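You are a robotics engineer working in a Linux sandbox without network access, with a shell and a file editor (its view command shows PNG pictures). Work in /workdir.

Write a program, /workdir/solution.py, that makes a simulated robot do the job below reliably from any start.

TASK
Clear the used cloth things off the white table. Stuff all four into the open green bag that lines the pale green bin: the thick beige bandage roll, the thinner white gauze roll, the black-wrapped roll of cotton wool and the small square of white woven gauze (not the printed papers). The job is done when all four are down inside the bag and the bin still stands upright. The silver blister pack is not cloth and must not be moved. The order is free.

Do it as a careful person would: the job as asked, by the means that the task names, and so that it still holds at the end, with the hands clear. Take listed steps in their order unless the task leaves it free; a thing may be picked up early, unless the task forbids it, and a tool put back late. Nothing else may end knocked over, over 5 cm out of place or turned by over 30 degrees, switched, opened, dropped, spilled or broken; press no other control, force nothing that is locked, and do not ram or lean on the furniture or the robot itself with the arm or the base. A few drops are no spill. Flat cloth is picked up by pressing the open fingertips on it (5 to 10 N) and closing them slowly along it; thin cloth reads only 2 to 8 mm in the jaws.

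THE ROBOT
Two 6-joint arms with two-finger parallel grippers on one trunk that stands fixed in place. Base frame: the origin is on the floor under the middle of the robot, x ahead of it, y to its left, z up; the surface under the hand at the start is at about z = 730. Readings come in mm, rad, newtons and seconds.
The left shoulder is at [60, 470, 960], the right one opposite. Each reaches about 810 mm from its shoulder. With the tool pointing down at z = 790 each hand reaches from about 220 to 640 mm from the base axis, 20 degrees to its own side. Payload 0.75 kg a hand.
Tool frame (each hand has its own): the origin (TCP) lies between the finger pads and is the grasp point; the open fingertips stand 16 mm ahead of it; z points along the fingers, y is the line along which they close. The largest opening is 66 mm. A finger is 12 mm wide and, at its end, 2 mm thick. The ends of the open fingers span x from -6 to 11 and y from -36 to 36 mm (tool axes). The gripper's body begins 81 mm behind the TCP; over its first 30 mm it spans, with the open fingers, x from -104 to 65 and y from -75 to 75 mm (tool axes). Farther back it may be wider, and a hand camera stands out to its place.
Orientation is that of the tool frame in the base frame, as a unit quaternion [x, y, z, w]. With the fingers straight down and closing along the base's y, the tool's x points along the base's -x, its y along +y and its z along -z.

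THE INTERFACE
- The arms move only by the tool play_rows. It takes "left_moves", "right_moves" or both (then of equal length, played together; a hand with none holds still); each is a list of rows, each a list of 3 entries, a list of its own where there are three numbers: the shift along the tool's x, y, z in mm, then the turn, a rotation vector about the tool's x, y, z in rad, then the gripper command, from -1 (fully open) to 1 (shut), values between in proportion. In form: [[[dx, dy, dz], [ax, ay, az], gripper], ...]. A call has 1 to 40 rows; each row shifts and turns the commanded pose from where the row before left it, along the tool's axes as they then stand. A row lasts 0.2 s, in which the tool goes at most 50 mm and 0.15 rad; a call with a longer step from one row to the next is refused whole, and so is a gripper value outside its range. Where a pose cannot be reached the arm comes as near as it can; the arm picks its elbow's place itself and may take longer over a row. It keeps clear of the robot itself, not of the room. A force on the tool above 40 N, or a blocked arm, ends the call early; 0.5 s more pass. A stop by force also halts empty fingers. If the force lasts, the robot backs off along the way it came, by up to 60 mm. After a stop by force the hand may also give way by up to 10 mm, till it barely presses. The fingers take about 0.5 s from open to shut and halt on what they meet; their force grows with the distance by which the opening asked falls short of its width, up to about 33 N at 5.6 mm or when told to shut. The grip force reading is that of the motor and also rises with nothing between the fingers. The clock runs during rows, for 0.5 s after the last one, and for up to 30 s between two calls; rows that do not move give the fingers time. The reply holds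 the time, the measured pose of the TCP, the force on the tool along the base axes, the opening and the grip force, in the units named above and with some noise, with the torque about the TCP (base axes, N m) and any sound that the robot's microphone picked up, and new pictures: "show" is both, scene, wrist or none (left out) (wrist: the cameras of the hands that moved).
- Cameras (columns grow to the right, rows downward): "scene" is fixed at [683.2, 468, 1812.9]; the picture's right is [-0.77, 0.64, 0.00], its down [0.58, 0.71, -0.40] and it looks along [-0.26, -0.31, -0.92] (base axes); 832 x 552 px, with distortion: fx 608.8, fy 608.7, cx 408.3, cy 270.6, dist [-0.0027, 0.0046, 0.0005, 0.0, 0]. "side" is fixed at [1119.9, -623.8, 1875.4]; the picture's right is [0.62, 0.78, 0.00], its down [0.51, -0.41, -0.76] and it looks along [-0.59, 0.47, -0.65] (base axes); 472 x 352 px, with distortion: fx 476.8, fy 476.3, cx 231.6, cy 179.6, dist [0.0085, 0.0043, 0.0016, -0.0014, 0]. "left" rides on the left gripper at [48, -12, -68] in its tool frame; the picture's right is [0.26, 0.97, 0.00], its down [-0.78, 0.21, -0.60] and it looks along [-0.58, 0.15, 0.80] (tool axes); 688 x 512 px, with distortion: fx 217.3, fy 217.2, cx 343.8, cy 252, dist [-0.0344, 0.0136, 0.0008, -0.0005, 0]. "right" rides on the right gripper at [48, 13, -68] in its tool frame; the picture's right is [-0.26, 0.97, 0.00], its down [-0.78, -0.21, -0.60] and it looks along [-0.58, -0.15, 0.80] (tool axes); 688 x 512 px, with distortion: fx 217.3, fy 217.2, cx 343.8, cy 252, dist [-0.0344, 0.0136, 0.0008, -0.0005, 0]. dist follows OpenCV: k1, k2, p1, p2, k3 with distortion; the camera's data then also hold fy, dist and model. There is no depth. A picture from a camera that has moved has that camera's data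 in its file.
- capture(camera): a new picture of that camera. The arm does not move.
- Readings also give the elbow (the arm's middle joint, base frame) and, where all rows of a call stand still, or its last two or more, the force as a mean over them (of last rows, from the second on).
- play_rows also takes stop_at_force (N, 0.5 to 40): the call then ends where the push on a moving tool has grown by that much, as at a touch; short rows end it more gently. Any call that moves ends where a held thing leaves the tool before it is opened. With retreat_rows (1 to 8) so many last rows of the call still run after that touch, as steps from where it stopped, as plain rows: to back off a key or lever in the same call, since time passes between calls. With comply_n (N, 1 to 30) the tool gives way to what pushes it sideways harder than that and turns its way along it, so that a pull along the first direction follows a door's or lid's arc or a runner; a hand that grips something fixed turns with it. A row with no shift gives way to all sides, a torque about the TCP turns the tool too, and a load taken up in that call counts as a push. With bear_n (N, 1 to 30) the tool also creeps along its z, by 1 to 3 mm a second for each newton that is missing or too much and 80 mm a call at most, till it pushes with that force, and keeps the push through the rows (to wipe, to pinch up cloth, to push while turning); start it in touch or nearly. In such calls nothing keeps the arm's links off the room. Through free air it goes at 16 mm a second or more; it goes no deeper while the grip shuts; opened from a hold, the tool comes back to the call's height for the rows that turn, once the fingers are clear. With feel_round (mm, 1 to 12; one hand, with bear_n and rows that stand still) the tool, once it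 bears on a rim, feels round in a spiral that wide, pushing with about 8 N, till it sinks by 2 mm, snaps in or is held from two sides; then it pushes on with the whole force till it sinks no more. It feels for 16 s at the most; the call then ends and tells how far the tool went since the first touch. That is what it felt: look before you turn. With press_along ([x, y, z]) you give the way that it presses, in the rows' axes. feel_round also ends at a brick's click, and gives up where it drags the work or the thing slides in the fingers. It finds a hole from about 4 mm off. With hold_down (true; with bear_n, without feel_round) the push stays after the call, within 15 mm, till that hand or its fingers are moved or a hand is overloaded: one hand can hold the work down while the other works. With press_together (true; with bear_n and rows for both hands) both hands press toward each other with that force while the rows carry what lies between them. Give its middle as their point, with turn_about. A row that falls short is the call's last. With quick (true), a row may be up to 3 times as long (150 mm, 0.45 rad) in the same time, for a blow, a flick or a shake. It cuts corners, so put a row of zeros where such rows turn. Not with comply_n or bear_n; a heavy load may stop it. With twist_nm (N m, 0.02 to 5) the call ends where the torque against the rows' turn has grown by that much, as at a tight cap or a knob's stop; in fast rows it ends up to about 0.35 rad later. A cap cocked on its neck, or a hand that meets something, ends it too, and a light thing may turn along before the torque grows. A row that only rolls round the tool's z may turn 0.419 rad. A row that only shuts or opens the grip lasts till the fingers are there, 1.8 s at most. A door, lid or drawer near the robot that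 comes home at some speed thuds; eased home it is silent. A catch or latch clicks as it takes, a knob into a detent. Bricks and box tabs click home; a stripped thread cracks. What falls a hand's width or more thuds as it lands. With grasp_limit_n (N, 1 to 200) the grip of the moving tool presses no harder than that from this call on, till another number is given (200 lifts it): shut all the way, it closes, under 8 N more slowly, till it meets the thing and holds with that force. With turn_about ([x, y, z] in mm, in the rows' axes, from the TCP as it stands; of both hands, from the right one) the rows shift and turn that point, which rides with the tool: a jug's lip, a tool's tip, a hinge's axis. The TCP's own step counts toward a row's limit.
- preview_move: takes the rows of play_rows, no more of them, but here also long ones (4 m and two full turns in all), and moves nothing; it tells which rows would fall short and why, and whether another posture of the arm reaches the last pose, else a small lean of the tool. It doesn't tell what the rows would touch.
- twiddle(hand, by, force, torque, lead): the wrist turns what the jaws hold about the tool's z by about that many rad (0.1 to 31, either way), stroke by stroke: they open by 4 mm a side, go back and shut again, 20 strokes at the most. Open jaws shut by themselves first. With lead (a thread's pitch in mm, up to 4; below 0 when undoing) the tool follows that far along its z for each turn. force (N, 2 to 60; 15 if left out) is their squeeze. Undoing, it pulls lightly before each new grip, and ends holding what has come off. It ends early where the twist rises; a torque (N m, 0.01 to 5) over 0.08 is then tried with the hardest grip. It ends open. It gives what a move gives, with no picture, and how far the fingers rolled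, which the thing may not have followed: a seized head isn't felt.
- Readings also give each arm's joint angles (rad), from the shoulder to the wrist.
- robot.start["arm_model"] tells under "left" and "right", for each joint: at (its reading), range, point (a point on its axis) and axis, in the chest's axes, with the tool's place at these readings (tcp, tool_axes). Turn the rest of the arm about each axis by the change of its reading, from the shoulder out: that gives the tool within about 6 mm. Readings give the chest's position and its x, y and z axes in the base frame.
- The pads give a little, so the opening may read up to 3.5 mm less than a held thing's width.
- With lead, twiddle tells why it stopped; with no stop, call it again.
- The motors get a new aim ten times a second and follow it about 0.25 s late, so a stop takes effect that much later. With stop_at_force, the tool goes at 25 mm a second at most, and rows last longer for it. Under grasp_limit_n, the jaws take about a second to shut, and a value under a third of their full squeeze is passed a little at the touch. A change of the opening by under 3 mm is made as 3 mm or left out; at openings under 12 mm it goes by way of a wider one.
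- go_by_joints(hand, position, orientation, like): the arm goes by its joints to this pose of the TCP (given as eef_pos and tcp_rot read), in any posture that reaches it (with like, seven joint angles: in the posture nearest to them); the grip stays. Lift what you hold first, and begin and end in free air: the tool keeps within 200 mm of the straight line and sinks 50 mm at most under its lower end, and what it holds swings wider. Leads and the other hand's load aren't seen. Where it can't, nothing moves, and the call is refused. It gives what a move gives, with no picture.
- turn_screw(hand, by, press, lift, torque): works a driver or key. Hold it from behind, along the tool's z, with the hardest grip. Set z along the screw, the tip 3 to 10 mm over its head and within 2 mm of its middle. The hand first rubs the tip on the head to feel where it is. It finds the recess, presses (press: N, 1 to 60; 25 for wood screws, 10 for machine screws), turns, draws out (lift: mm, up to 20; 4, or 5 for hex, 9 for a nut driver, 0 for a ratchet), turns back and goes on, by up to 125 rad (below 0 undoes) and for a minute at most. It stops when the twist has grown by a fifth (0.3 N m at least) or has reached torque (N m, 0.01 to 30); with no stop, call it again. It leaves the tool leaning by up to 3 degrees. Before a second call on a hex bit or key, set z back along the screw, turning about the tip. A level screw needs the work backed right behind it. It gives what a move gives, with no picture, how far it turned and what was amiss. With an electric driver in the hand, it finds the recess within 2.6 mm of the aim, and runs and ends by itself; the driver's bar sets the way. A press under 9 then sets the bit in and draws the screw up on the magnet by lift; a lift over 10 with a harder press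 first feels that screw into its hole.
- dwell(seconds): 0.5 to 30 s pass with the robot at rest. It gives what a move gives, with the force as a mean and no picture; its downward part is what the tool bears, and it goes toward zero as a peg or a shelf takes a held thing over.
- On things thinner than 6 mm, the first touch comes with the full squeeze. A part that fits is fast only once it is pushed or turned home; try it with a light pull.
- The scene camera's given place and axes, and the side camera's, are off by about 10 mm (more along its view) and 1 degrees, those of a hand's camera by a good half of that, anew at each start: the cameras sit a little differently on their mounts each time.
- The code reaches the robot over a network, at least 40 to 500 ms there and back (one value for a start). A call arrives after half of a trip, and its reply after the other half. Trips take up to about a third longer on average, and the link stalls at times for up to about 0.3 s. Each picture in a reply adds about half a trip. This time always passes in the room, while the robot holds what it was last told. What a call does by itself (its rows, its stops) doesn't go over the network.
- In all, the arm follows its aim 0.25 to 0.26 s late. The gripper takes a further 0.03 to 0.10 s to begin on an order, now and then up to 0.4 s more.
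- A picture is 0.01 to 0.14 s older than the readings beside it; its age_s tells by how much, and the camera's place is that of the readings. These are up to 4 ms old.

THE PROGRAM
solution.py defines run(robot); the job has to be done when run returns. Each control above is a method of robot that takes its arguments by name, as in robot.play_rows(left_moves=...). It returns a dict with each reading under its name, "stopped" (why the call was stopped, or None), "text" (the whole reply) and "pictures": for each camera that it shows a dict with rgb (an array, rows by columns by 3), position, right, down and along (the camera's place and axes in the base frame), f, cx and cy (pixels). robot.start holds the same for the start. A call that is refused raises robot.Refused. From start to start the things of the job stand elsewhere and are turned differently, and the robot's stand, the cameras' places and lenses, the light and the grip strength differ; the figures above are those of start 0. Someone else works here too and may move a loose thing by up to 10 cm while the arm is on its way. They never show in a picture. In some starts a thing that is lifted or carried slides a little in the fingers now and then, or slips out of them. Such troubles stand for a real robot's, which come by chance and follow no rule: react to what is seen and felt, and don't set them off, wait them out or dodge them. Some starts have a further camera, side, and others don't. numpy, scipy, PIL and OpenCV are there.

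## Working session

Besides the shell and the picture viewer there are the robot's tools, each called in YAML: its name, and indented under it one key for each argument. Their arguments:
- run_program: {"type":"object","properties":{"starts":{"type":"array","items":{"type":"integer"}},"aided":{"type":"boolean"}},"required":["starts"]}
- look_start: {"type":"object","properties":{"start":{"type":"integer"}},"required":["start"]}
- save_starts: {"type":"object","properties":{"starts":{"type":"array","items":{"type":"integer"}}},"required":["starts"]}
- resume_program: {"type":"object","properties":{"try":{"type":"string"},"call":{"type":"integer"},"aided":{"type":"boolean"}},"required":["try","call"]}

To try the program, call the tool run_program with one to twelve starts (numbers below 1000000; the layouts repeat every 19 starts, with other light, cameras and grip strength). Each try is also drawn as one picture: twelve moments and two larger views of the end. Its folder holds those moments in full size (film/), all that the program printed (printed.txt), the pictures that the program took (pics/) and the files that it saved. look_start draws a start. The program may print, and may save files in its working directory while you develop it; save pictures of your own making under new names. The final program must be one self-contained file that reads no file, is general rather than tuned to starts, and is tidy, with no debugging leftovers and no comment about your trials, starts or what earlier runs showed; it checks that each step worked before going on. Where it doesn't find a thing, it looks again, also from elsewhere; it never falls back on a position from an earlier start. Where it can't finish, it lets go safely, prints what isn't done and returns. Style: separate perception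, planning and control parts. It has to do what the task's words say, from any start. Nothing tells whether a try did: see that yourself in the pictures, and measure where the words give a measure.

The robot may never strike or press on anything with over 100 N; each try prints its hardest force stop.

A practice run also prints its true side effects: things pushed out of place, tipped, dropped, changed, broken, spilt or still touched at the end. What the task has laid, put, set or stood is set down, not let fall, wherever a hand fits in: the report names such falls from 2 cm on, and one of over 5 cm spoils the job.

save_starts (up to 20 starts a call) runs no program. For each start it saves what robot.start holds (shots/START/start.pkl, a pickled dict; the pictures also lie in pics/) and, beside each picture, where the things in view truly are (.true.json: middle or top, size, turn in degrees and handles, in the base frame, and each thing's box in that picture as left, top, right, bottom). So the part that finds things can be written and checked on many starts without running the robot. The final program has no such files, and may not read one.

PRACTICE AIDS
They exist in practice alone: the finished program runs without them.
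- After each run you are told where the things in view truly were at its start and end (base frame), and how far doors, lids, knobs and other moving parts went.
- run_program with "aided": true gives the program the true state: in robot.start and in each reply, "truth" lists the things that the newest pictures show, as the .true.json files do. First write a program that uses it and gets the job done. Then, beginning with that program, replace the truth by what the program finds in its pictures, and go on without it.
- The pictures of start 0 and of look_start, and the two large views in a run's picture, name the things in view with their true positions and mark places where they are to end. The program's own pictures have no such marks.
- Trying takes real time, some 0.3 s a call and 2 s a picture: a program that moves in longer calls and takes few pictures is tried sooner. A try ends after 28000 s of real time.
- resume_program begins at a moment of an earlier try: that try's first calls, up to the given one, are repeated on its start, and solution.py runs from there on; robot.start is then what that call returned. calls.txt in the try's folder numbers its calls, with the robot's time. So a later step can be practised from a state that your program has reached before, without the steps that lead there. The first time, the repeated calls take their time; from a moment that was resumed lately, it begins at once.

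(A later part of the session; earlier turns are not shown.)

```bash
cd /workdir; ls; ls runs | tail -30; cat runs/013_start1010/printed.txt | tail -30; tail -30 runs/013_start1010/trace.txt; tail -10 runs/013_start1010/calls.txt; free -m; wc -l src/*.py
```

```text
bagv.py
build.py
dev.py
ed.py
grid.py
hook_drop.py
kin.py
lib.py
mont.py
p1.py
p2.py
pics
reg.py
runs
shots
solution.py
src
start0
summ.py
t1.py
t10.py
t11.py
t12.py
t13.py
t14.py
t15.py
t16.py
t17.py
t18.py
t2.py
t3.py
t4.py
t5.py
t6.py
t7.py
t8.py
t9.py
tr.sh
util.py
v
vv.py
010_start103
010_start104
010_start107
010_start108
011_start101
011_start102
011_start200
011_start201
011_start202
011_start203
011_start204
011_start205
012_start300
012_start301
012_start302
012_start303
012_start304
012_start305
013_start1000
013_start1001
013_start1002
013_start1003
013_start1004
013_start1005
013_start1006
013_start1007
013_start1008
013_start1009
013_start1010
013_start1011
 309.4    mv l [316.3 -90.4 777.4] err [ 0.5 -0.  -2. ] 0.2 F [-12.6  27.9   2.5] op 65.6
 310.8    mv l [317.3 -92.5 769.4] err [ 1.  -0.3  1.9] 0.1 F [-12.7  27.5   2.8] op 65.6
 312.3    mv l [316.4 -94.6 762.2] err [-0.2 -1.3  1.5] 0.3 F [-7.2 16.8  5.2] op 65.6
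 313.7    mv l [316.9 -95.7 760. ] err [ 0.2 -1.9  2.4] 0.6 F [ 2.5 -5.1  5.8] op 65.6
 316.2 GRIP op 24.8 off [ 0.1 -1.8  2.5]
 317.9    mv l [310.5 -82.7 766.4] err [ -5.2   7.3 -15.9] 1.7 F [ 14.5 -31.4  -7.8] op 24.8
 319.8    mv l [312.8 -82.2 811.2] err [-1.5  3.2 -0.7] 0.8 F [  5.6 -13.9  -7.3] op 24.8
 321.7    mv l [313.3 -79.3 856.9] err [ 1.  -0.8  0.6] 0.4 F [ 13.7 -29.5  -3.7] op 24.8
 321.7 STOW (array([406.3, 241.4, 766.4]), np.float64(2.1), 13)
 327.5    mv l [ 400.3  246.7 1086.9] err [-6.   5.3  4.6] 1.3 F [ 16.4 -11.6   5.1] op 24.8
 328.8   views 17 [('scene', 174), ('left', 0)] [array([0., 0., 0.])]
 328.8   bin [409.7 234.9] 68 0.037 None
 332.6    mv l [ 407.7  242.6 1085.3] err [1.4 1.2 2.9] 0.7 F [-14.1  10.2 -10.7] op 24.8
 334.7    mv l [ 408.9  238.9 1018.6] err [ 2.6 -2.5 -0.5] 0.2 F [ 1.6 -0.3  6.7] op 24.8
 336.9    mv l [408.3 238.4 922.8] err [ 1.9 -3.  -1.5] 1.0 F [ 2.8 -0.4  5.5] op 24.8
 339.3    mv l [410.  239.4 838.3] err [ 3.7 -2.  -0.7] 0.3 F [ 2.8 -1.1  5.9] op 24.8
 346.7 SET [411.5 236.7 765.5] F [ 1.3 -0.7 11.2] op 24.8
 351.2    mv l [401.  246.3 842.7] err [-5.3  4.9 -2.7] 1.0 F [ -0.3  -0.2 -10.5] op 66.0
 353.6    mv l [405.3 242.7 943.1] err [-1.   1.3  2.9] 0.3 F [ 0.9 -0.6 -9.6] op 66.0
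 356.3    mv l [ 399.8  246.1 1083.4] err [-6.5  4.7  1. ] 0.5 F [-3.9  3.5 -8.2] op 66.0
 357.6   views 18 [('scene', 147), ('left', 49)] [array([ 1.1,  0.2, -0.5])]
 357.6 BAG 18 [('scene', [0, 0, 0]), ('left', [3271, 0, 2467])]
 357.6   stowed {'gauze square': True, 'gauze roll': True, 'cotton wool roll': True}
 357.6 PICK left bandage roll cost 2.9
 374.4    mv l [373.7   0.4 819.4] err [ 2.9 -6.9 -3.2] 2.5 F [ 0.1 -1.1  5. ] op 66.0
 375.5   views 19 [('left', 0)] [array([0., 0., 0.])]
 375.5   found 19 bandage [457.2  33.5] 197 s0.87
 375.5   lined [441.5  28.7 756.2] cost 2.9 lean 49 tilt -0 clear 26
 379.1    mv l [368.1   9.1 810.7] err [ -1.5   3.  -11.3] 0.9 F [  7.9 -23.4  -9.3] op 66.0
 381.2    mv l [409.8  15.8 800.5] err [ 4.2 -1.6 11.4] 1.0 F [-9.4 17.3  6.1] op 66.0
112 348.9 s play_rows
113 351.2 s play_rows
114 353.6 s play_rows
115 356.3 s play_rows
116 357.6 s play_rows
117 374.4 s play_rows
118 375.5 s play_rows
119 379.1 s play_rows
120 381.2 s play_rows
121 382.2 s play_rows
               total        used        free      shared  buff/cache   available
Mem:            3984         357        3483          13         367        3626
Swap:              0           0           0
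  273 src/1_geometry.py
  370 src/2_calib.py
  116 src/4_find.py
  254 src/6_plan.py
  149 src/7_control.py
  295 src/8_task.py
 1457 total
```

```bash
cd /workdir; cat dev.py; cat build.py; cat src/8_task.py
```

```text
import pickle,time
np.set_printoptions(suppress=True,precision=1,linewidth=200)
TN={'gauze square':'gauze swab','gauze roll':'gauze bandage','bandage roll':'crepe bandage','cotton wool roll':'cotton wool roll'}
_run=run
HOOKS=[]
def run(robot):
    F=open('trace.txt','w');S={'views':[],'T':{t['name']:t for t in robot.start.get('truth',[])}};J=[]
    def P(*a): print('%6.1f'%(J[0].link.reading['clock'] if J else 0),*a,file=F,flush=True)
    def wrap(cls,name,after,before=None):
        f=getattr(cls,name) if not isinstance(cls,dict) else cls[name]
        def g(*a,**k):
            if before: before(*a,**k)
            try: r=f(*a,**k)
            except Setback as e:
                if name in('advance','recover','wind_up'): P('  !!',name,e)
                raise
            if after: after(r,*a,**k)
            return r
        if isinstance(cls,dict): cls[name]=g
        else: setattr(cls,name,g)
    def tr(n): 
        t=S['T'].get(TN.get(n,n));return None if t is None else np.array(t['centre'])
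    wrap(Job,'__init__',lambda r,j,rb:J.append(j))
    def played(r,l,h,rows,show='none',**k):
        for t in l.reading.get('truth',[]) or []: S['T'][t['name']]=t
        for ln in l.reading['text'].split('\n'):
            if 'sound' in ln or 'heard' in ln: P('  ##',ln)
        if r: P('  ## stop',r,np.array(l.reading[h+'_eef_pos']),np.array(l.reading[h+'_ft_force']),l.reading[h+'_opening'])
    wrap(Link,'play',played)
    def fol(r,a,q,step=30,**k):
        p,R=a.chain.tool(q[-1]);P('   mv',a.hand[0],a.pose[0],'err',a.pose[0]-p,'%.1f'%np.degrees(np.linalg.norm(rotation_vector(R.T@a.pose[1]))),'F',np.array(a.link.reading[a.hand+'_ft_force']),'op',a.opening)
    wrap(Arm,'follow',fol)
    def vw(r,c,reading,hold=None,anchor=False):
        S['views'].append((reading['clock'],r,dict(S['T'])))
        P('  views',len(S['views'])-1,[(v.camera,sum(len(m[0]) for k,m in c.matches.items() if v in k)) for v in r],[c.values[v][:3] for v in r if v in c.values])
    wrap(Calibration,'views',vw)
    def ft(r,*a):
        P('  found',len(S['views'])-1,' | '.join('%s%s %s %.0f s%.2f%s'%(n[:7],'F'*(x.kind is FOLDED),x.place,np.degrees(x.yaw),x.score,'' if tr(n) is None else ' e%s'%(x.place-tr(n)[:2])) for n,x in r.items()))
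    wrap(globals(),'find_things',ft)
    def fb(r,*a):
        t=S['T'].get('waste bin');r,m=r
        P('  bin',r.place,round(np.degrees(r.yaw)%360),'%.3f'%m,t and (r.place-t['centre'][:2],round((np.degrees(r.yaw)-t['yaw']+180)%360-180)))
    wrap(globals(),'find_bin',fb)
    wrap(Job,'choose',lambda r,j:P('PICK',r[0].hand,r[1].kind.name,'cost %.1f'%r[2].cost))
    def lu(r,j,arm,*a):
        x,k=r;q=arm.chain.solve(k.tcp,k.axes);S['x']=x;S['k']=k;S['before']=tr(x.kind.name)
        P('  lined',k.tcp,'cost %.1f lean %.0f tilt %.0f clear %.0f'%(k.cost,np.degrees(np.arccos(-k.axes[2,2])),np.degrees(np.arcsin(k.axes[2,1])),j.space.bin_clearance(arm.chain,q)))
    wrap(Job,'line_up',lu)
    wrap(Arm,'grasp',lambda r,a:P('GRIP op',a.opening,'off',(a.pose[0]-S['k'].tcp)))
    wrap(Arm,'pinch',lambda r,a:P('GRIP op',a.opening,'off',(a.pose[0]-S['k'].tcp)))
    wrap(globals(),'plan_release',lambda r,c,sp,h,u:P('STOW',r and (r.tcp,round(r.cost,1),round(float(sp.bin_clearance(c,c.solve(r.tcp,r.axes),h))))))
    wrap(Arm,'set_down',lambda r,a,h:P('SET',a.pose[0],'F',np.array(a.link.reading[a.hand+'_ft_force']),'op',a.opening))
    _bc=bag_contents
    wrap(globals(),'bag_contents',lambda r,vs,b:P('BAG',len(S['views'])-1,[(v.camera,[int(a) for k,a in sorted(_bc([v],b).items())]) for v in vs[-2:]]))
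    wrap(Job,'check_bag',lambda r,j,v:P('  stowed',j.stowed))
    wrap(Job,'search',None,lambda j:P('SEARCH'));wrap(Job,'lay_down',None,lambda j:P('LAY'))
    for n in ('advance','recover','wind_up'): wrap(Job,n,None)
    for h in HOOKS: h(robot,wrap,P,S,J)
    try:
        _run(robot)
    finally:
        P('END cpu %.0f'%time.process_time(),{h:np.degrees(a.chain.offsets) for h,a in J[0].arms.items()})
        for _,vs,_ in S['views']:
            for v in vs:
                v.tint=v.colours and v.colours.tint;v.colours=None;v.rgb=cv2.imencode('.png',v.rgb)[1];v.blocked=cv2.imencode('.png',np.uint8(v.blocked))[1]
        pickle.dump([(t,[v.__dict__ for v in vs],T) for t,vs,T in S['views']],open('views.pkl','wb'))
import glob,sys
src=''.join(open(f).read() for f in sorted(glob.glob('/workdir/src/[0-9]*.py'))).rstrip('\n')+'\n'
open('/workdir/lib.py','w').write(src)
if len(sys.argv)>1:
    open('/workdir/solution.py','w').write(src+('' if sys.argv[1]=='final' else '\n\n'+open(sys.argv[1]).read()))


# ======================================================================== Task

class Job:
    """Picks and stows one thing after another, and keeps what is known of the table."""

    TABLE = TableGrid((200, -240), (780, 700), 4.0)
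    WORK_PLACE = np.array([400.0, -10.0])
    PARKED = np.array([0.0, -0.34, 1.59, 0.0, 1.9, 0.0])
    PLAUSIBLE, LIKELY, CERTAIN = 0.4, 0.55, 0.72
    MOST_BIN_MISFIT = 0.25
    LEAST_AREA = 800.0
    MOST_STEPS, MOST_SETBACKS = 80, 16

    def __init__(self, robot):
        self.link = Link(robot)
        chains = {hand: Chain(hand, robot.start) for hand in HANDS}
        self.calibration = Calibration(chains)
        self.arms = {hand: Arm(self.link, chain) for hand, chain in chains.items()}
        self.arm = self.arms["left"]        # the one at work; the other one is parked
        self.first_views = self.calibration.views(robot.start, anchor=True)
        self.bin, _ = find_bin(self.first_views)
        self.blister = self.hold = None
        self.stroke = None                  # the stroke that the hand has yet to come back from
        self.surveyed = self.upset = False
        self.lying = {}                     # the things on the table, by name
        self.stowed = {}                    # for each thing in the bag, whether it has been seen there
        self.bag_areas = {kind.colour: 0.0 for kind in KINDS}
        self.vacated, self.filled, self.tried = [], [], []

    @property
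    def space(self):
        return Space(self.bin, list(self.lying.values()), self.blister)

    @property
    def wanted(self):
        return [kind for kind in KINDS if kind.name not in self.stowed]

    # ---- moving

    def travel(self, arm, goal):
        """Takes an arm to a posture, after the other one has made way."""
        if arm is not self.arm:
            self.travel(self.arm, self.PARKED)
            self.arm = arm
        path = self.space.route(arm.chain, arm.posture, goal, self.hold)
        if path is None:
            raise Setback(f"no free way for the {arm.hand} arm")
        arm.follow(path)

    def withdraw(self):
        self.arm.withdraw(self.stroke)
        self.stroke = None

    # ---- looking

    def look(self, show, anchor=False):
        return self.calibration.views(self.arm.photograph(show), self.hold, anchor)

    def look_at(self, hand, place, twist=0.0, anchor=False):
        """Views of a place from above by a hand's camera, and by the scene camera at the same time."""
        posture = plan_look(self.arms[hand].chain, self.space, place, twist)
        if posture is None:
            return []
        self.travel(self.arms[hand], posture)
        return self.look("wrist" if anchor else "both", anchor)

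    def survey(self):
        """Calibrates on a few views of the bin and of the table, and finds the bin and the things."""
        views = list(self.first_views)
        for place, twist in ((self.bin.place, 0.4), (self.WORK_PLACE, -0.6), (self.WORK_PLACE, 0.2)):
            views += self.look_at("left", place, twist, anchor=True)
        self.locate_bin(views)
        self.lying = find_things(views, KINDS, self.bin, self.TABLE, self.LIKELY)
        self.locate_blister(views)
        self.surveyed = True

    def locate_bin(self, views):
        """Finds the bin in these views or, failing that, with further ones."""
        for shift in ((0, 0), (-60, 80), (60, -80), None):
            self.bin, misfit = find_bin(views)
            if misfit < self.MOST_BIN_MISFIT:
                return
            if shift:
                views = views[-2:] + self.look_at("left", self.bin.place + shift)
        raise Setback("the bin is not to be made out")

    def locate_blister(self, views):
        """Finds the blister pack, if it lies near the things."""
        if self.lying:
            places = np.array([thing.place for thing in self.lying.values()])
            area = TableGrid(places.min(0) - 150, places.max(0) + 150, 4.0)
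            self.blister = find_things(views, [BLISTER], self.bin, area, self.PLAUSIBLE).get(BLISTER.name)

    def bin_has_stayed(self, views):
        seen, misfit = find_bin(views, self.bin)
        return (misfit < self.MOST_BIN_MISFIT and np.linalg.norm(seen.place - self.bin.place) < 10
                and abs(seen.yaw - self.bin.yaw) < 0.1)

    def check_bag(self, views):
        """A thing that is gone from the table is seen in the bag when more of its colour shows there than before."""
        for colour, area in bag_contents(views, self.bin).items():
            gone = {kind.name for kind in KINDS
                    if kind.colour == colour and kind.name not in self.lying and not self.stowed.get(kind.name)}
            if len(gone) == 1 and area > self.bag_areas[colour] + self.LEAST_AREA:
                self.stowed[gone.pop()] = True
            if not gone:
                self.bag_areas[colour] = max(self.bag_areas[colour], area)

    def search(self):
        """Looks from ever more sides, until each thing has been seen on the table or in the bag."""
        views = []
        for hand, place in (("left", self.WORK_PLACE), ("left", self.bin.place), ("left", self.bin.place + (-110, 200)),
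                            ("left", self.bin.place + (200, -130)), ("right", self.WORK_PLACE + (60, 60)),
                            ("right", self.WORK_PLACE + (40, -200))):
            views += self.look_at(hand, place)
            self.lying = (find_things(views, self.wanted, self.bin, self.TABLE, self.LIKELY)
                          or find_things(views, KINDS, self.bin, self.TABLE, self.CERTAIN))
            self.stowed = {name: seen for name, seen in self.stowed.items() if name not in self.lying}
            self.check_bag(views)
            if all(kind.name in self.lying or self.stowed.get(kind.name) for kind in KINDS):
                break
        self.locate_blister(views)

    def look_closely(self, thing, within):
        """The thing as the hand's camera now sees it, which has to be within this distance of where it was."""
        name, alike = thing.kind.name, [kind for kind in self.wanted if kind.colour == thing.kind.colour]
        area = TableGrid(thing.place - 100, thing.place + 100, 4.0)
        found = find_things(self.look("wrist"), alike, self.bin, area, self.PLAUSIBLE)
        if name not in found or np.linalg.norm(found[name].place - thing.place) > within:
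            raise Setback(f"the {name} is not where it was")
        self.lying[name] = found[name]
        return found[name]

    # ---- picking

    def choose(self):
        """The easiest thing, with its arm.  Only the left arm reaches the bin; the right one passes things over."""
        options = []
        for thing, arm in product(self.lying.values(), self.arms.values()):
            passing = arm.hand == "right"
            handicap = 2.5 * passing + self.tried.count((thing.kind.name, arm.hand))
            if any(option[0] < handicap for option in options) or passing and not self.free_spots(thing):
                continue
            grasp = plan_grasp(arm.chain, self.space, thing)
            if grasp:
                options.append((grasp.cost + handicap, arm, thing, grasp))
        if not options:
            raise Setback("no way to get at the " + " or the ".join(self.lying))
        return min(options, key=lambda option: option[0])[1:]

    def free_spots(self, thing):
        others = [other.place for other in self.lying.values() if other is not thing]
        return [spot for spot in self.vacated if np.linalg.norm(spot - thing.place) > 40
                and all(np.linalg.norm(spot - other) > 80 for other in others)]

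    def line_up(self, arm, thing, grasp):
        """Brings the hand over a thing, again and again if need be, until a close look confirms the grasp."""
        for _ in range(4):
            self.travel(arm, grasp.entry(arm.chain))
            thing = self.look_closely(thing, 35)
            grasp = plan_grasp(arm.chain, self.space, thing, near=arm.posture)
            if grasp is None:
                break
            if arm.is_near(grasp.at(1), grasp.axes):
                return thing, grasp
        raise Setback(f"the {arm.hand} hand cannot get at the {thing.kind.name}")

    def pick(self):
        arm, thing, grasp = self.choose()
        self.tried.append((thing.kind.name, arm.hand))
        thing, grasp = self.line_up(arm, thing, grasp)
        if thing.kind.flat:
            arm.open(np.interp(thing.kind.width, (44, 70), (56, 46)))
        self.stroke = grasp
        arm.slide(grasp, (1, 0.5))
        self.look_closely(thing, 14)
        if thing.kind.flat:
            arm.descend(grasp, (0.35, 0.22, 0.1))
            arm.pinch()
        else:
            arm.descend(grasp, (0.35, 0.22, 0.1, 0.03, 0))
            arm.grasp()
        if not arm.holding:
            raise Setback(f"the fingers missed the {thing.kind.name}")
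        del self.lying[thing.kind.name]
        self.hold = Hold(arm.hand, thing, grasp)
        self.withdraw()
        self.check_hold()
        self.vacated.append(thing.place)

    def check_hold(self):
        if not self.arm.holding:
            raise Setback(f"the {self.hold.thing.kind.name} has slipped out")

    # ---- putting down

    def lower_and_let_go(self, stroke, stages):
        """Lowers the held thing until it is at the stroke's end or meets something, and leaves it there."""
        self.stroke = stroke
        self.arm.slide(stroke, stages)
        self.check_hold()
        self.arm.set_down(stroke.tcp[2])
        self.arm.open()
        self.hold = None

    def lay_down(self):
        """Lays the held thing on a free spot of the table, within the left hand's reach if there is one."""
        thing, chain = self.hold.thing, self.arm.chain
        stroke = plan_set_down(chain, self.space, self.hold, self.free_spots(thing) or [thing.place]) or self.hold.grasp
        self.travel(self.arm, stroke.entry(chain))
        self.lower_and_let_go(stroke, (0.5, 0.2))
        self.withdraw()
        self.lying = {}

    def line_up_over_bag(self):
        """Brings the held thing over the bag, and makes sure that the bin is where it was."""
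        for _ in range(3):
            release = plan_release(self.arm.chain, self.space, self.hold, self.filled)
            if release is None:
                break
            self.travel(self.arm, release.entry(self.arm.chain))
            self.check_hold()
            views = self.look("both")
            if self.bin_has_stayed(views):
                return release
            self.locate_bin(views)
        raise Setback("no way into the bag")

    def stow(self):
        name = self.hold.thing.kind.name
        release = self.line_up_over_bag()
        self.lower_and_let_go(release, (1, 0.8, 0.5, 0.23))
        self.stowed[name] = False
        self.filled.append(release.tcp)
        self.withdraw()
        self.check_bag(self.look("both"))

    # ---- the whole

    def recover(self):
        """Takes stock after a setback: unless the hand still holds its thing, all are looked for anew."""
        self.arm.settle()
        if not (self.hold and self.arm.holding):
            self.hold, self.lying = None, {}
            self.arm.open()
        if self.stroke:
            self.withdraw()
        self.upset = False

    def advance(self):
        """Does the next step of the job; False when nothing more is to be found on the table."""
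        if not self.surveyed:
            self.survey()
        elif self.hold and self.hold.hand == "left":
            self.stow()
        elif self.hold:
            self.lay_down()
        elif self.lying:
            self.pick()
        else:
            self.search()
            return bool(self.lying)
        return True

    def wind_up(self):
        """Does the next step towards empty hands that are clear of everything; False once they are."""
        if self.hold:
            self.lay_down()
            return True
        self.travel(self.arm, self.PARKED)
        return False

    def persist(self, step, patience):
        """Repeats a step while there is more to do, through this many setbacks."""
        for _ in range(self.MOST_STEPS):
            try:
                if self.upset:
                    self.recover()
                if not step():
                    return
            except Setback as setback:
                print(f"Setback: {setback}.")
                self.upset, patience = True, patience - 1
                if not patience:
                    return


def run(robot):
    job = Job(robot)
    job.persist(job.advance, Job.MOST_SETBACKS)
    job.persist(job.wind_up, 4)
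    missing = sorted({kind.name for kind in job.wanted})
    print(f"Not done: {', '.join(missing)} not seen in the bag." if missing else "All four things are in the bag.")
```

```bash
cd /workdir; for r in runs/013*; do echo $r $(ls $r | tr '\n' ' '); grep END $r/trace.txt | cut -c1-40; done; cat runs/013_start1010/printed.txt; for r in runs/011*; do echo $r; grep END $r/trace.txt | cut -c1-40; done; ls -la --time-style=full-iso runs/013_start1010 runs/013_start1011 runs/013_start1009 runs/013_start1008
```

```text
runs/013_start1000 calls.txt film film.png pics printed.txt solution.py trace.txt views.pkl
 425.6 END cpu 226 {'left': array([ 0.7,
runs/013_start1001 calls.txt film film.png pics printed.txt solution.py trace.txt views.pkl
 415.3 END cpu 223 {'left': array([ 0.9,
runs/013_start1002 pics printed.txt solution.py trace.txt
runs/013_start1003 calls.txt film film.png pics printed.txt solution.py trace.txt views.pkl
 430.5 END cpu 216 {'left': array([ 0.8,
runs/013_start1004 pics printed.txt solution.py trace.txt
runs/013_start1005 calls.txt film film.png pics printed.txt solution.py trace.txt views.pkl
 485.4 END cpu 264 {'left': array([-1. ,
runs/013_start1006 calls.txt film film.png pics printed.txt solution.py trace.txt views.pkl
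 466.6 END cpu 238 {'left': array([-0.1,
runs/013_start1007 calls.txt film film.png pics printed.txt solution.py trace.txt views.pkl
 446.0 END cpu 231 {'left': array([ 0.6,
runs/013_start1008 calls.txt film film.png pics printed.txt solution.py trace.txt views.pkl
 383.4 END cpu 435 {'left': array([-0.4,
runs/013_start1009 pics printed.txt solution.py trace.txt
runs/013_start1010 calls.txt film film.png pics printed.txt solution.py trace.txt
runs/013_start1011 calls.txt film film.png pics printed.txt solution.py trace.txt views.pkl
 444.4 END cpu 232 {'left': array([-0.2,
runs/011_start101
 318.2 END cpu 48 {'left': array([ 0.3, 
runs/011_start102
 315.3 END cpu 44 {'left': array([-0.6, 
runs/011_start200
 304.1 END cpu 49 {'left': array([-1.9, 
runs/011_start201
 315.0 END cpu 50 {'left': array([ 1.2, 
runs/011_start202
 296.6 END cpu 43 {'left': array([ 1.3, 
runs/011_start203
 288.7 END cpu 41 {'left': array([ 1.4, 
runs/011_start204
 301.8 END cpu 49 {'left': array([-0.2, 
runs/011_start205
 295.3 END cpu 47 {'left': array([ 0.6, 
runs/013_start1008:
total 18032
drwxr-xr-x  4 agent agent     4096 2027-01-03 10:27:51.975829972 +0000 .
drwxr-xr-x 59 agent agent     4096 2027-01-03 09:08:14.632044517 +0000 ..
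-rw-r--r--  1 agent agent     2497 1970-01-01 00:00:00.000000000 +0000 calls.txt
drwxr-xr-x  2 agent agent     4096 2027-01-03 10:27:51.947829973 +0000 film
-rw-r--r--  1 agent agent  1165594 1970-01-01 00:00:00.000000000 +0000 film.png
drwxr-xr-x  2 agent agent     4096 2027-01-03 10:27:08.799831911 +0000 pics
-rw-r--r--  1 agent agent       32 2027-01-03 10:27:25.899831143 +0000 printed.txt
-rw-r--r--  1 agent agent    73694 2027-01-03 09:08:10.706321453 +0000 solution.py
-rw-r--r--  1 agent agent    11307 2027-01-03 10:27:25.903831143 +0000 trace.txt
-rw-r--r--  1 agent agent 17184625 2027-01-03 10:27:26.619831111 +0000 views.pkl

runs/013_start1009:
total 96
drwxr-xr-x  4 agent agent  4096 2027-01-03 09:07:14.068047237 +0000 .
drwxr-xr-x 59 agent agent  4096 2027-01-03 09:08:14.632044517 +0000 ..
drwxr-xr-x  2 agent agent  4096 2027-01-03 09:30:07.663985550 +0000 .link
drwxr-xr-x  2 agent agent  4096 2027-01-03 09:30:07.527985556 +0000 pics
-rw-r--r--  1 agent agent     0 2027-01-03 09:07:13.124775434 +0000 printed.txt
-rw-r--r--  1 agent agent 73694 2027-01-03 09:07:12.683837283 +0000 solution.py
-rw-r--r--  1 agent agent  7158 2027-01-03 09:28:01.115991233 +0000 trace.txt

runs/013_start1010:
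total 1184
drwxr-xr-x  4 agent agent    4096 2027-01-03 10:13:55.367867543 +0000 .
drwxr-xr-x 59 agent agent    4096 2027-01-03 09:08:14.632044517 +0000 ..
-rw-r--r--  1 agent agent    2519 1970-01-01 00:00:00.000000000 +0000 calls.txt
drwxr-xr-x  2 agent agent    4096 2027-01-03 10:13:55.331867545 +0000 film
-rw-r--r--  1 agent agent 1103862 1970-01-01 00:00:00.000000000 +0000 film.png
drwxr-xr-x  2 agent agent    4096 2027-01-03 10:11:51.319873114 +0000 pics
-rw-r--r--  1 agent agent       0 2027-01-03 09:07:44.824045856 +0000 printed.txt
-rw-r--r--  1 agent agent   73694 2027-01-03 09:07:44.477957886 +0000 solution.py
-rw-r--r--  1 agent agent   11210 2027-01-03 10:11:48.603873236 +0000 trace.txt

runs/013_start1011:
total 19668
drwxr-xr-x  4 agent agent     4096 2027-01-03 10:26:00.071834997 +0000 .
drwxr-xr-x 59 agent agent     4096 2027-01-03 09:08:14.632044517 +0000 ..
-rw-r--r--  1 agent agent     2497 1970-01-01 00:00:00.000000000 +0000 calls.txt
drwxr-xr-x  2 agent agent     4096 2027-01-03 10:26:00.035834999 +0000 film
-rw-r--r--  1 agent agent  1157196 1970-01-01 00:00:00.000000000 +0000 film.png
drwxr-xr-x  2 agent agent     4096 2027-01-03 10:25:14.287837054 +0000 pics
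-rw-r--r--  1 agent agent       32 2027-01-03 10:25:30.779836313 +0000 printed.txt
-rw-r--r--  1 agent agent    73694 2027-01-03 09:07:42.865184346 +0000 solution.py
-rw-r--r--  1 agent agent    11309 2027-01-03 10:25:30.779836313 +0000 trace.txt
-rw-r--r--  1 agent agent 18869176 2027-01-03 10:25:31.423836284 +0000 views.pkl
```

```bash
cd /workdir; cat runs/013_start1010/trace.txt | grep -v ' mv ' | cut -c1-200
```

```text
   0.0   views 0 [('scene', 105), ('right', 103), ('left', 98), ('side', 42)] [array([-0. , -0.1, -0. ]), array([ 0. ,  0.1, -0. ])]
   0.0   bin [407.1 233.4] 69 0.064 None
   8.2   views 1 [('left', 41)] [array([ 0.3,  0. , -0. ])]
  12.5   views 2 [('left', 169)] [array([-0.2, -0. ,  0.1])]
  16.8   views 3 [('left', 73)] [array([0.3, 0.5, 0.2])]
  16.8   bin [408.7 230.7] 69 0.062 None
  16.8   found 3 bandage [458.1  30.9] 197 s0.93 | gauze s [318.2 -90.7] 21 s0.90 | gauze r [318.6  29.9] 90 s0.90 | cotton  [447.6 -78.2] 2 s0.78
  16.8   found 3 blister [ 462.5 -135.9] 183 s0.61
  16.8 PICK left gauze square cost 0.3
  30.6   views 4 [('left', 47)] [array([-0.3, -0.5, -0. ])]
  30.6   found 4 gauze s [318.3 -91.9] 111 s0.97 | gauze r [319.3  25.1] 91 s0.65
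  30.6   lined [316.9 -90.1 749.5] cost 0.3 lean 17 tilt 0 clear 44
  37.8   views 5 [('left', 8)] [array([-0.4, -0.2,  0.1])]
  37.8   found 5 gauze s [318.7 -91.7] 112 s0.98
  56.8 GRIP op 2.6 off [ 4.8 -3.  -1.2]
  61.9 STOW (array([408.3, 218. , 776.8]), np.float64(1.1), 15)
  67.9   views 6 [('scene', 162), ('left', 120)] [array([ 0.2,  0.1, -0.4])]
  67.9   bin [409.3 233.1] 66 0.051 None
  84.2 SET [411.4 213.5 773.7] F [ 3.9 -1.2  5.9] op 2.6
  93.8   views 7 [('scene', 190), ('left', 80)] [array([ 0.1, -0.2, -0.4])]
  93.8 BAG 7 [('scene', [0, 0, 0]), ('left', [34, 0, 2150])]
  93.8   stowed {'gauze square': True}
  93.8 PICK left gauze roll cost 1.1
 104.4   views 8 [('left', 210)] [array([0.7, 0.1, 0.4])]
 104.4   found 8 gauze r [316.6  29.9] 92 s0.94
 104.4   lined [316.5  31.2 754.2] cost 1.2 lean 22 tilt 0 clear 35
 109.2   views 9 [('left', 196)] [array([ 0.7, -0.3,  1.3])]
 109.2   found 9 gauze r [316.3  29.1] 92 s0.94
 119.7 GRIP op 22.4 off [-1.4  3.7 -6. ]
 124.3 STOW (array([397.5, 236.8, 776.1]), np.float64(1.5), 15)
 133.7   views 10 [('scene', 220), ('left', 39)] [array([-0.4, -0.6, -0.1])]
 133.7   bin [407.9 237.1] 65 0.031 None
 149.7 SET [401.  235.7 771.9] F [ 1.5 -1.1  5. ] op 22.3
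 189.2   views 11 [('scene', 159), ('left', 43)] [array([-0.4, -0.8, -0.2])]
 189.2 BAG 11 [('scene', [0, 0, 0]), ('left', [77, 0, 4127])]
 189.2   stowed {'gauze square': True, 'gauze roll': True}
 189.2 PICK right cotton wool roll cost 0.2
 206.6   views 12 [('right', 24)] [array([-0.2, -0.1, -0. ])]
 206.6   found 12 cotton  [449.9 -76.1] 1 s0.86
 206.6   lined [449.1 -75.7 754.9] cost 0.3 lean 3 tilt -3 clear 88
 213.3   views 13 [('right', 15)] [array([-0.2, -0.1, -0.7])]
 213.3   found 13 cotton  [451.1 -76. ] 180 s0.87
 224.9 GRIP op 25.2 off [ 0.7  0.8 -0.4]
 230.5 LAY
 242.9 SET [318.  -92.1 754.3] F [-4.  -4.  11.7] op 25.3
 280.3 SEARCH
 291.1   views 14 [('scene', 167), ('left', 75)] [array([-0. ,  0.2, -0.7])]
 291.1   found 14 bandage [459.2  32.1] 197 s0.94 | cotton  [317.8 -94.1] 57 s0.89
 291.1 BAG 14 [('scene', [0, 0, 0]), ('left', [0, 0, 0])]
 291.1   stowed {'gauze square': True, 'gauze roll': True}
 291.1   found 14 blister [ 465.4 -137.6] 181 s0.78
 291.1 PICK left cotton wool roll cost 1.8
 299.1   views 15 [('left', 110)] [array([ 0.8,  0.3, -0.7])]
 299.1   found 15 cotton  [318.2 -93.4] 59 s0.87
 299.1   lined [316.8 -93.8 757.7] cost 1.8 lean 9 tilt 6 clear 34
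 304.9   views 16 [('left', 148)] [array([ 0.4, -0.1, -0.2])]
 304.9   found 16 cotton  [315.  -93.6] 59 s0.84
 316.2 GRIP op 24.8 off [ 0.1 -1.8  2.5]
 321.7 STOW (array([406.3, 241.4, 766.4]), np.float64(2.1), 13)
 328.8   views 17 [('scene', 174), ('left', 0)] [array([0., 0., 0.])]
 328.8   bin [409.7 234.9] 68 0.037 None
 346.7 SET [411.5 236.7 765.5] F [ 1.3 -0.7 11.2] op 24.8
 357.6   views 18 [('scene', 147), ('left', 49)] [array([ 1.1,  0.2, -0.5])]
 357.6 BAG 18 [('scene', [0, 0, 0]), ('left', [3271, 0, 2467])]
 357.6   stowed {'gauze square': True, 'gauze roll': True, 'cotton wool roll': True}
 357.6 PICK left bandage roll cost 2.9
 375.5   views 19 [('left', 0)] [array([0., 0., 0.])]
 375.5   found 19 bandage [457.2  33.5] 197 s0.87
 375.5   lined [441.5  28.7 756.2] cost 2.9 lean 49 tilt -0 clear 26
```

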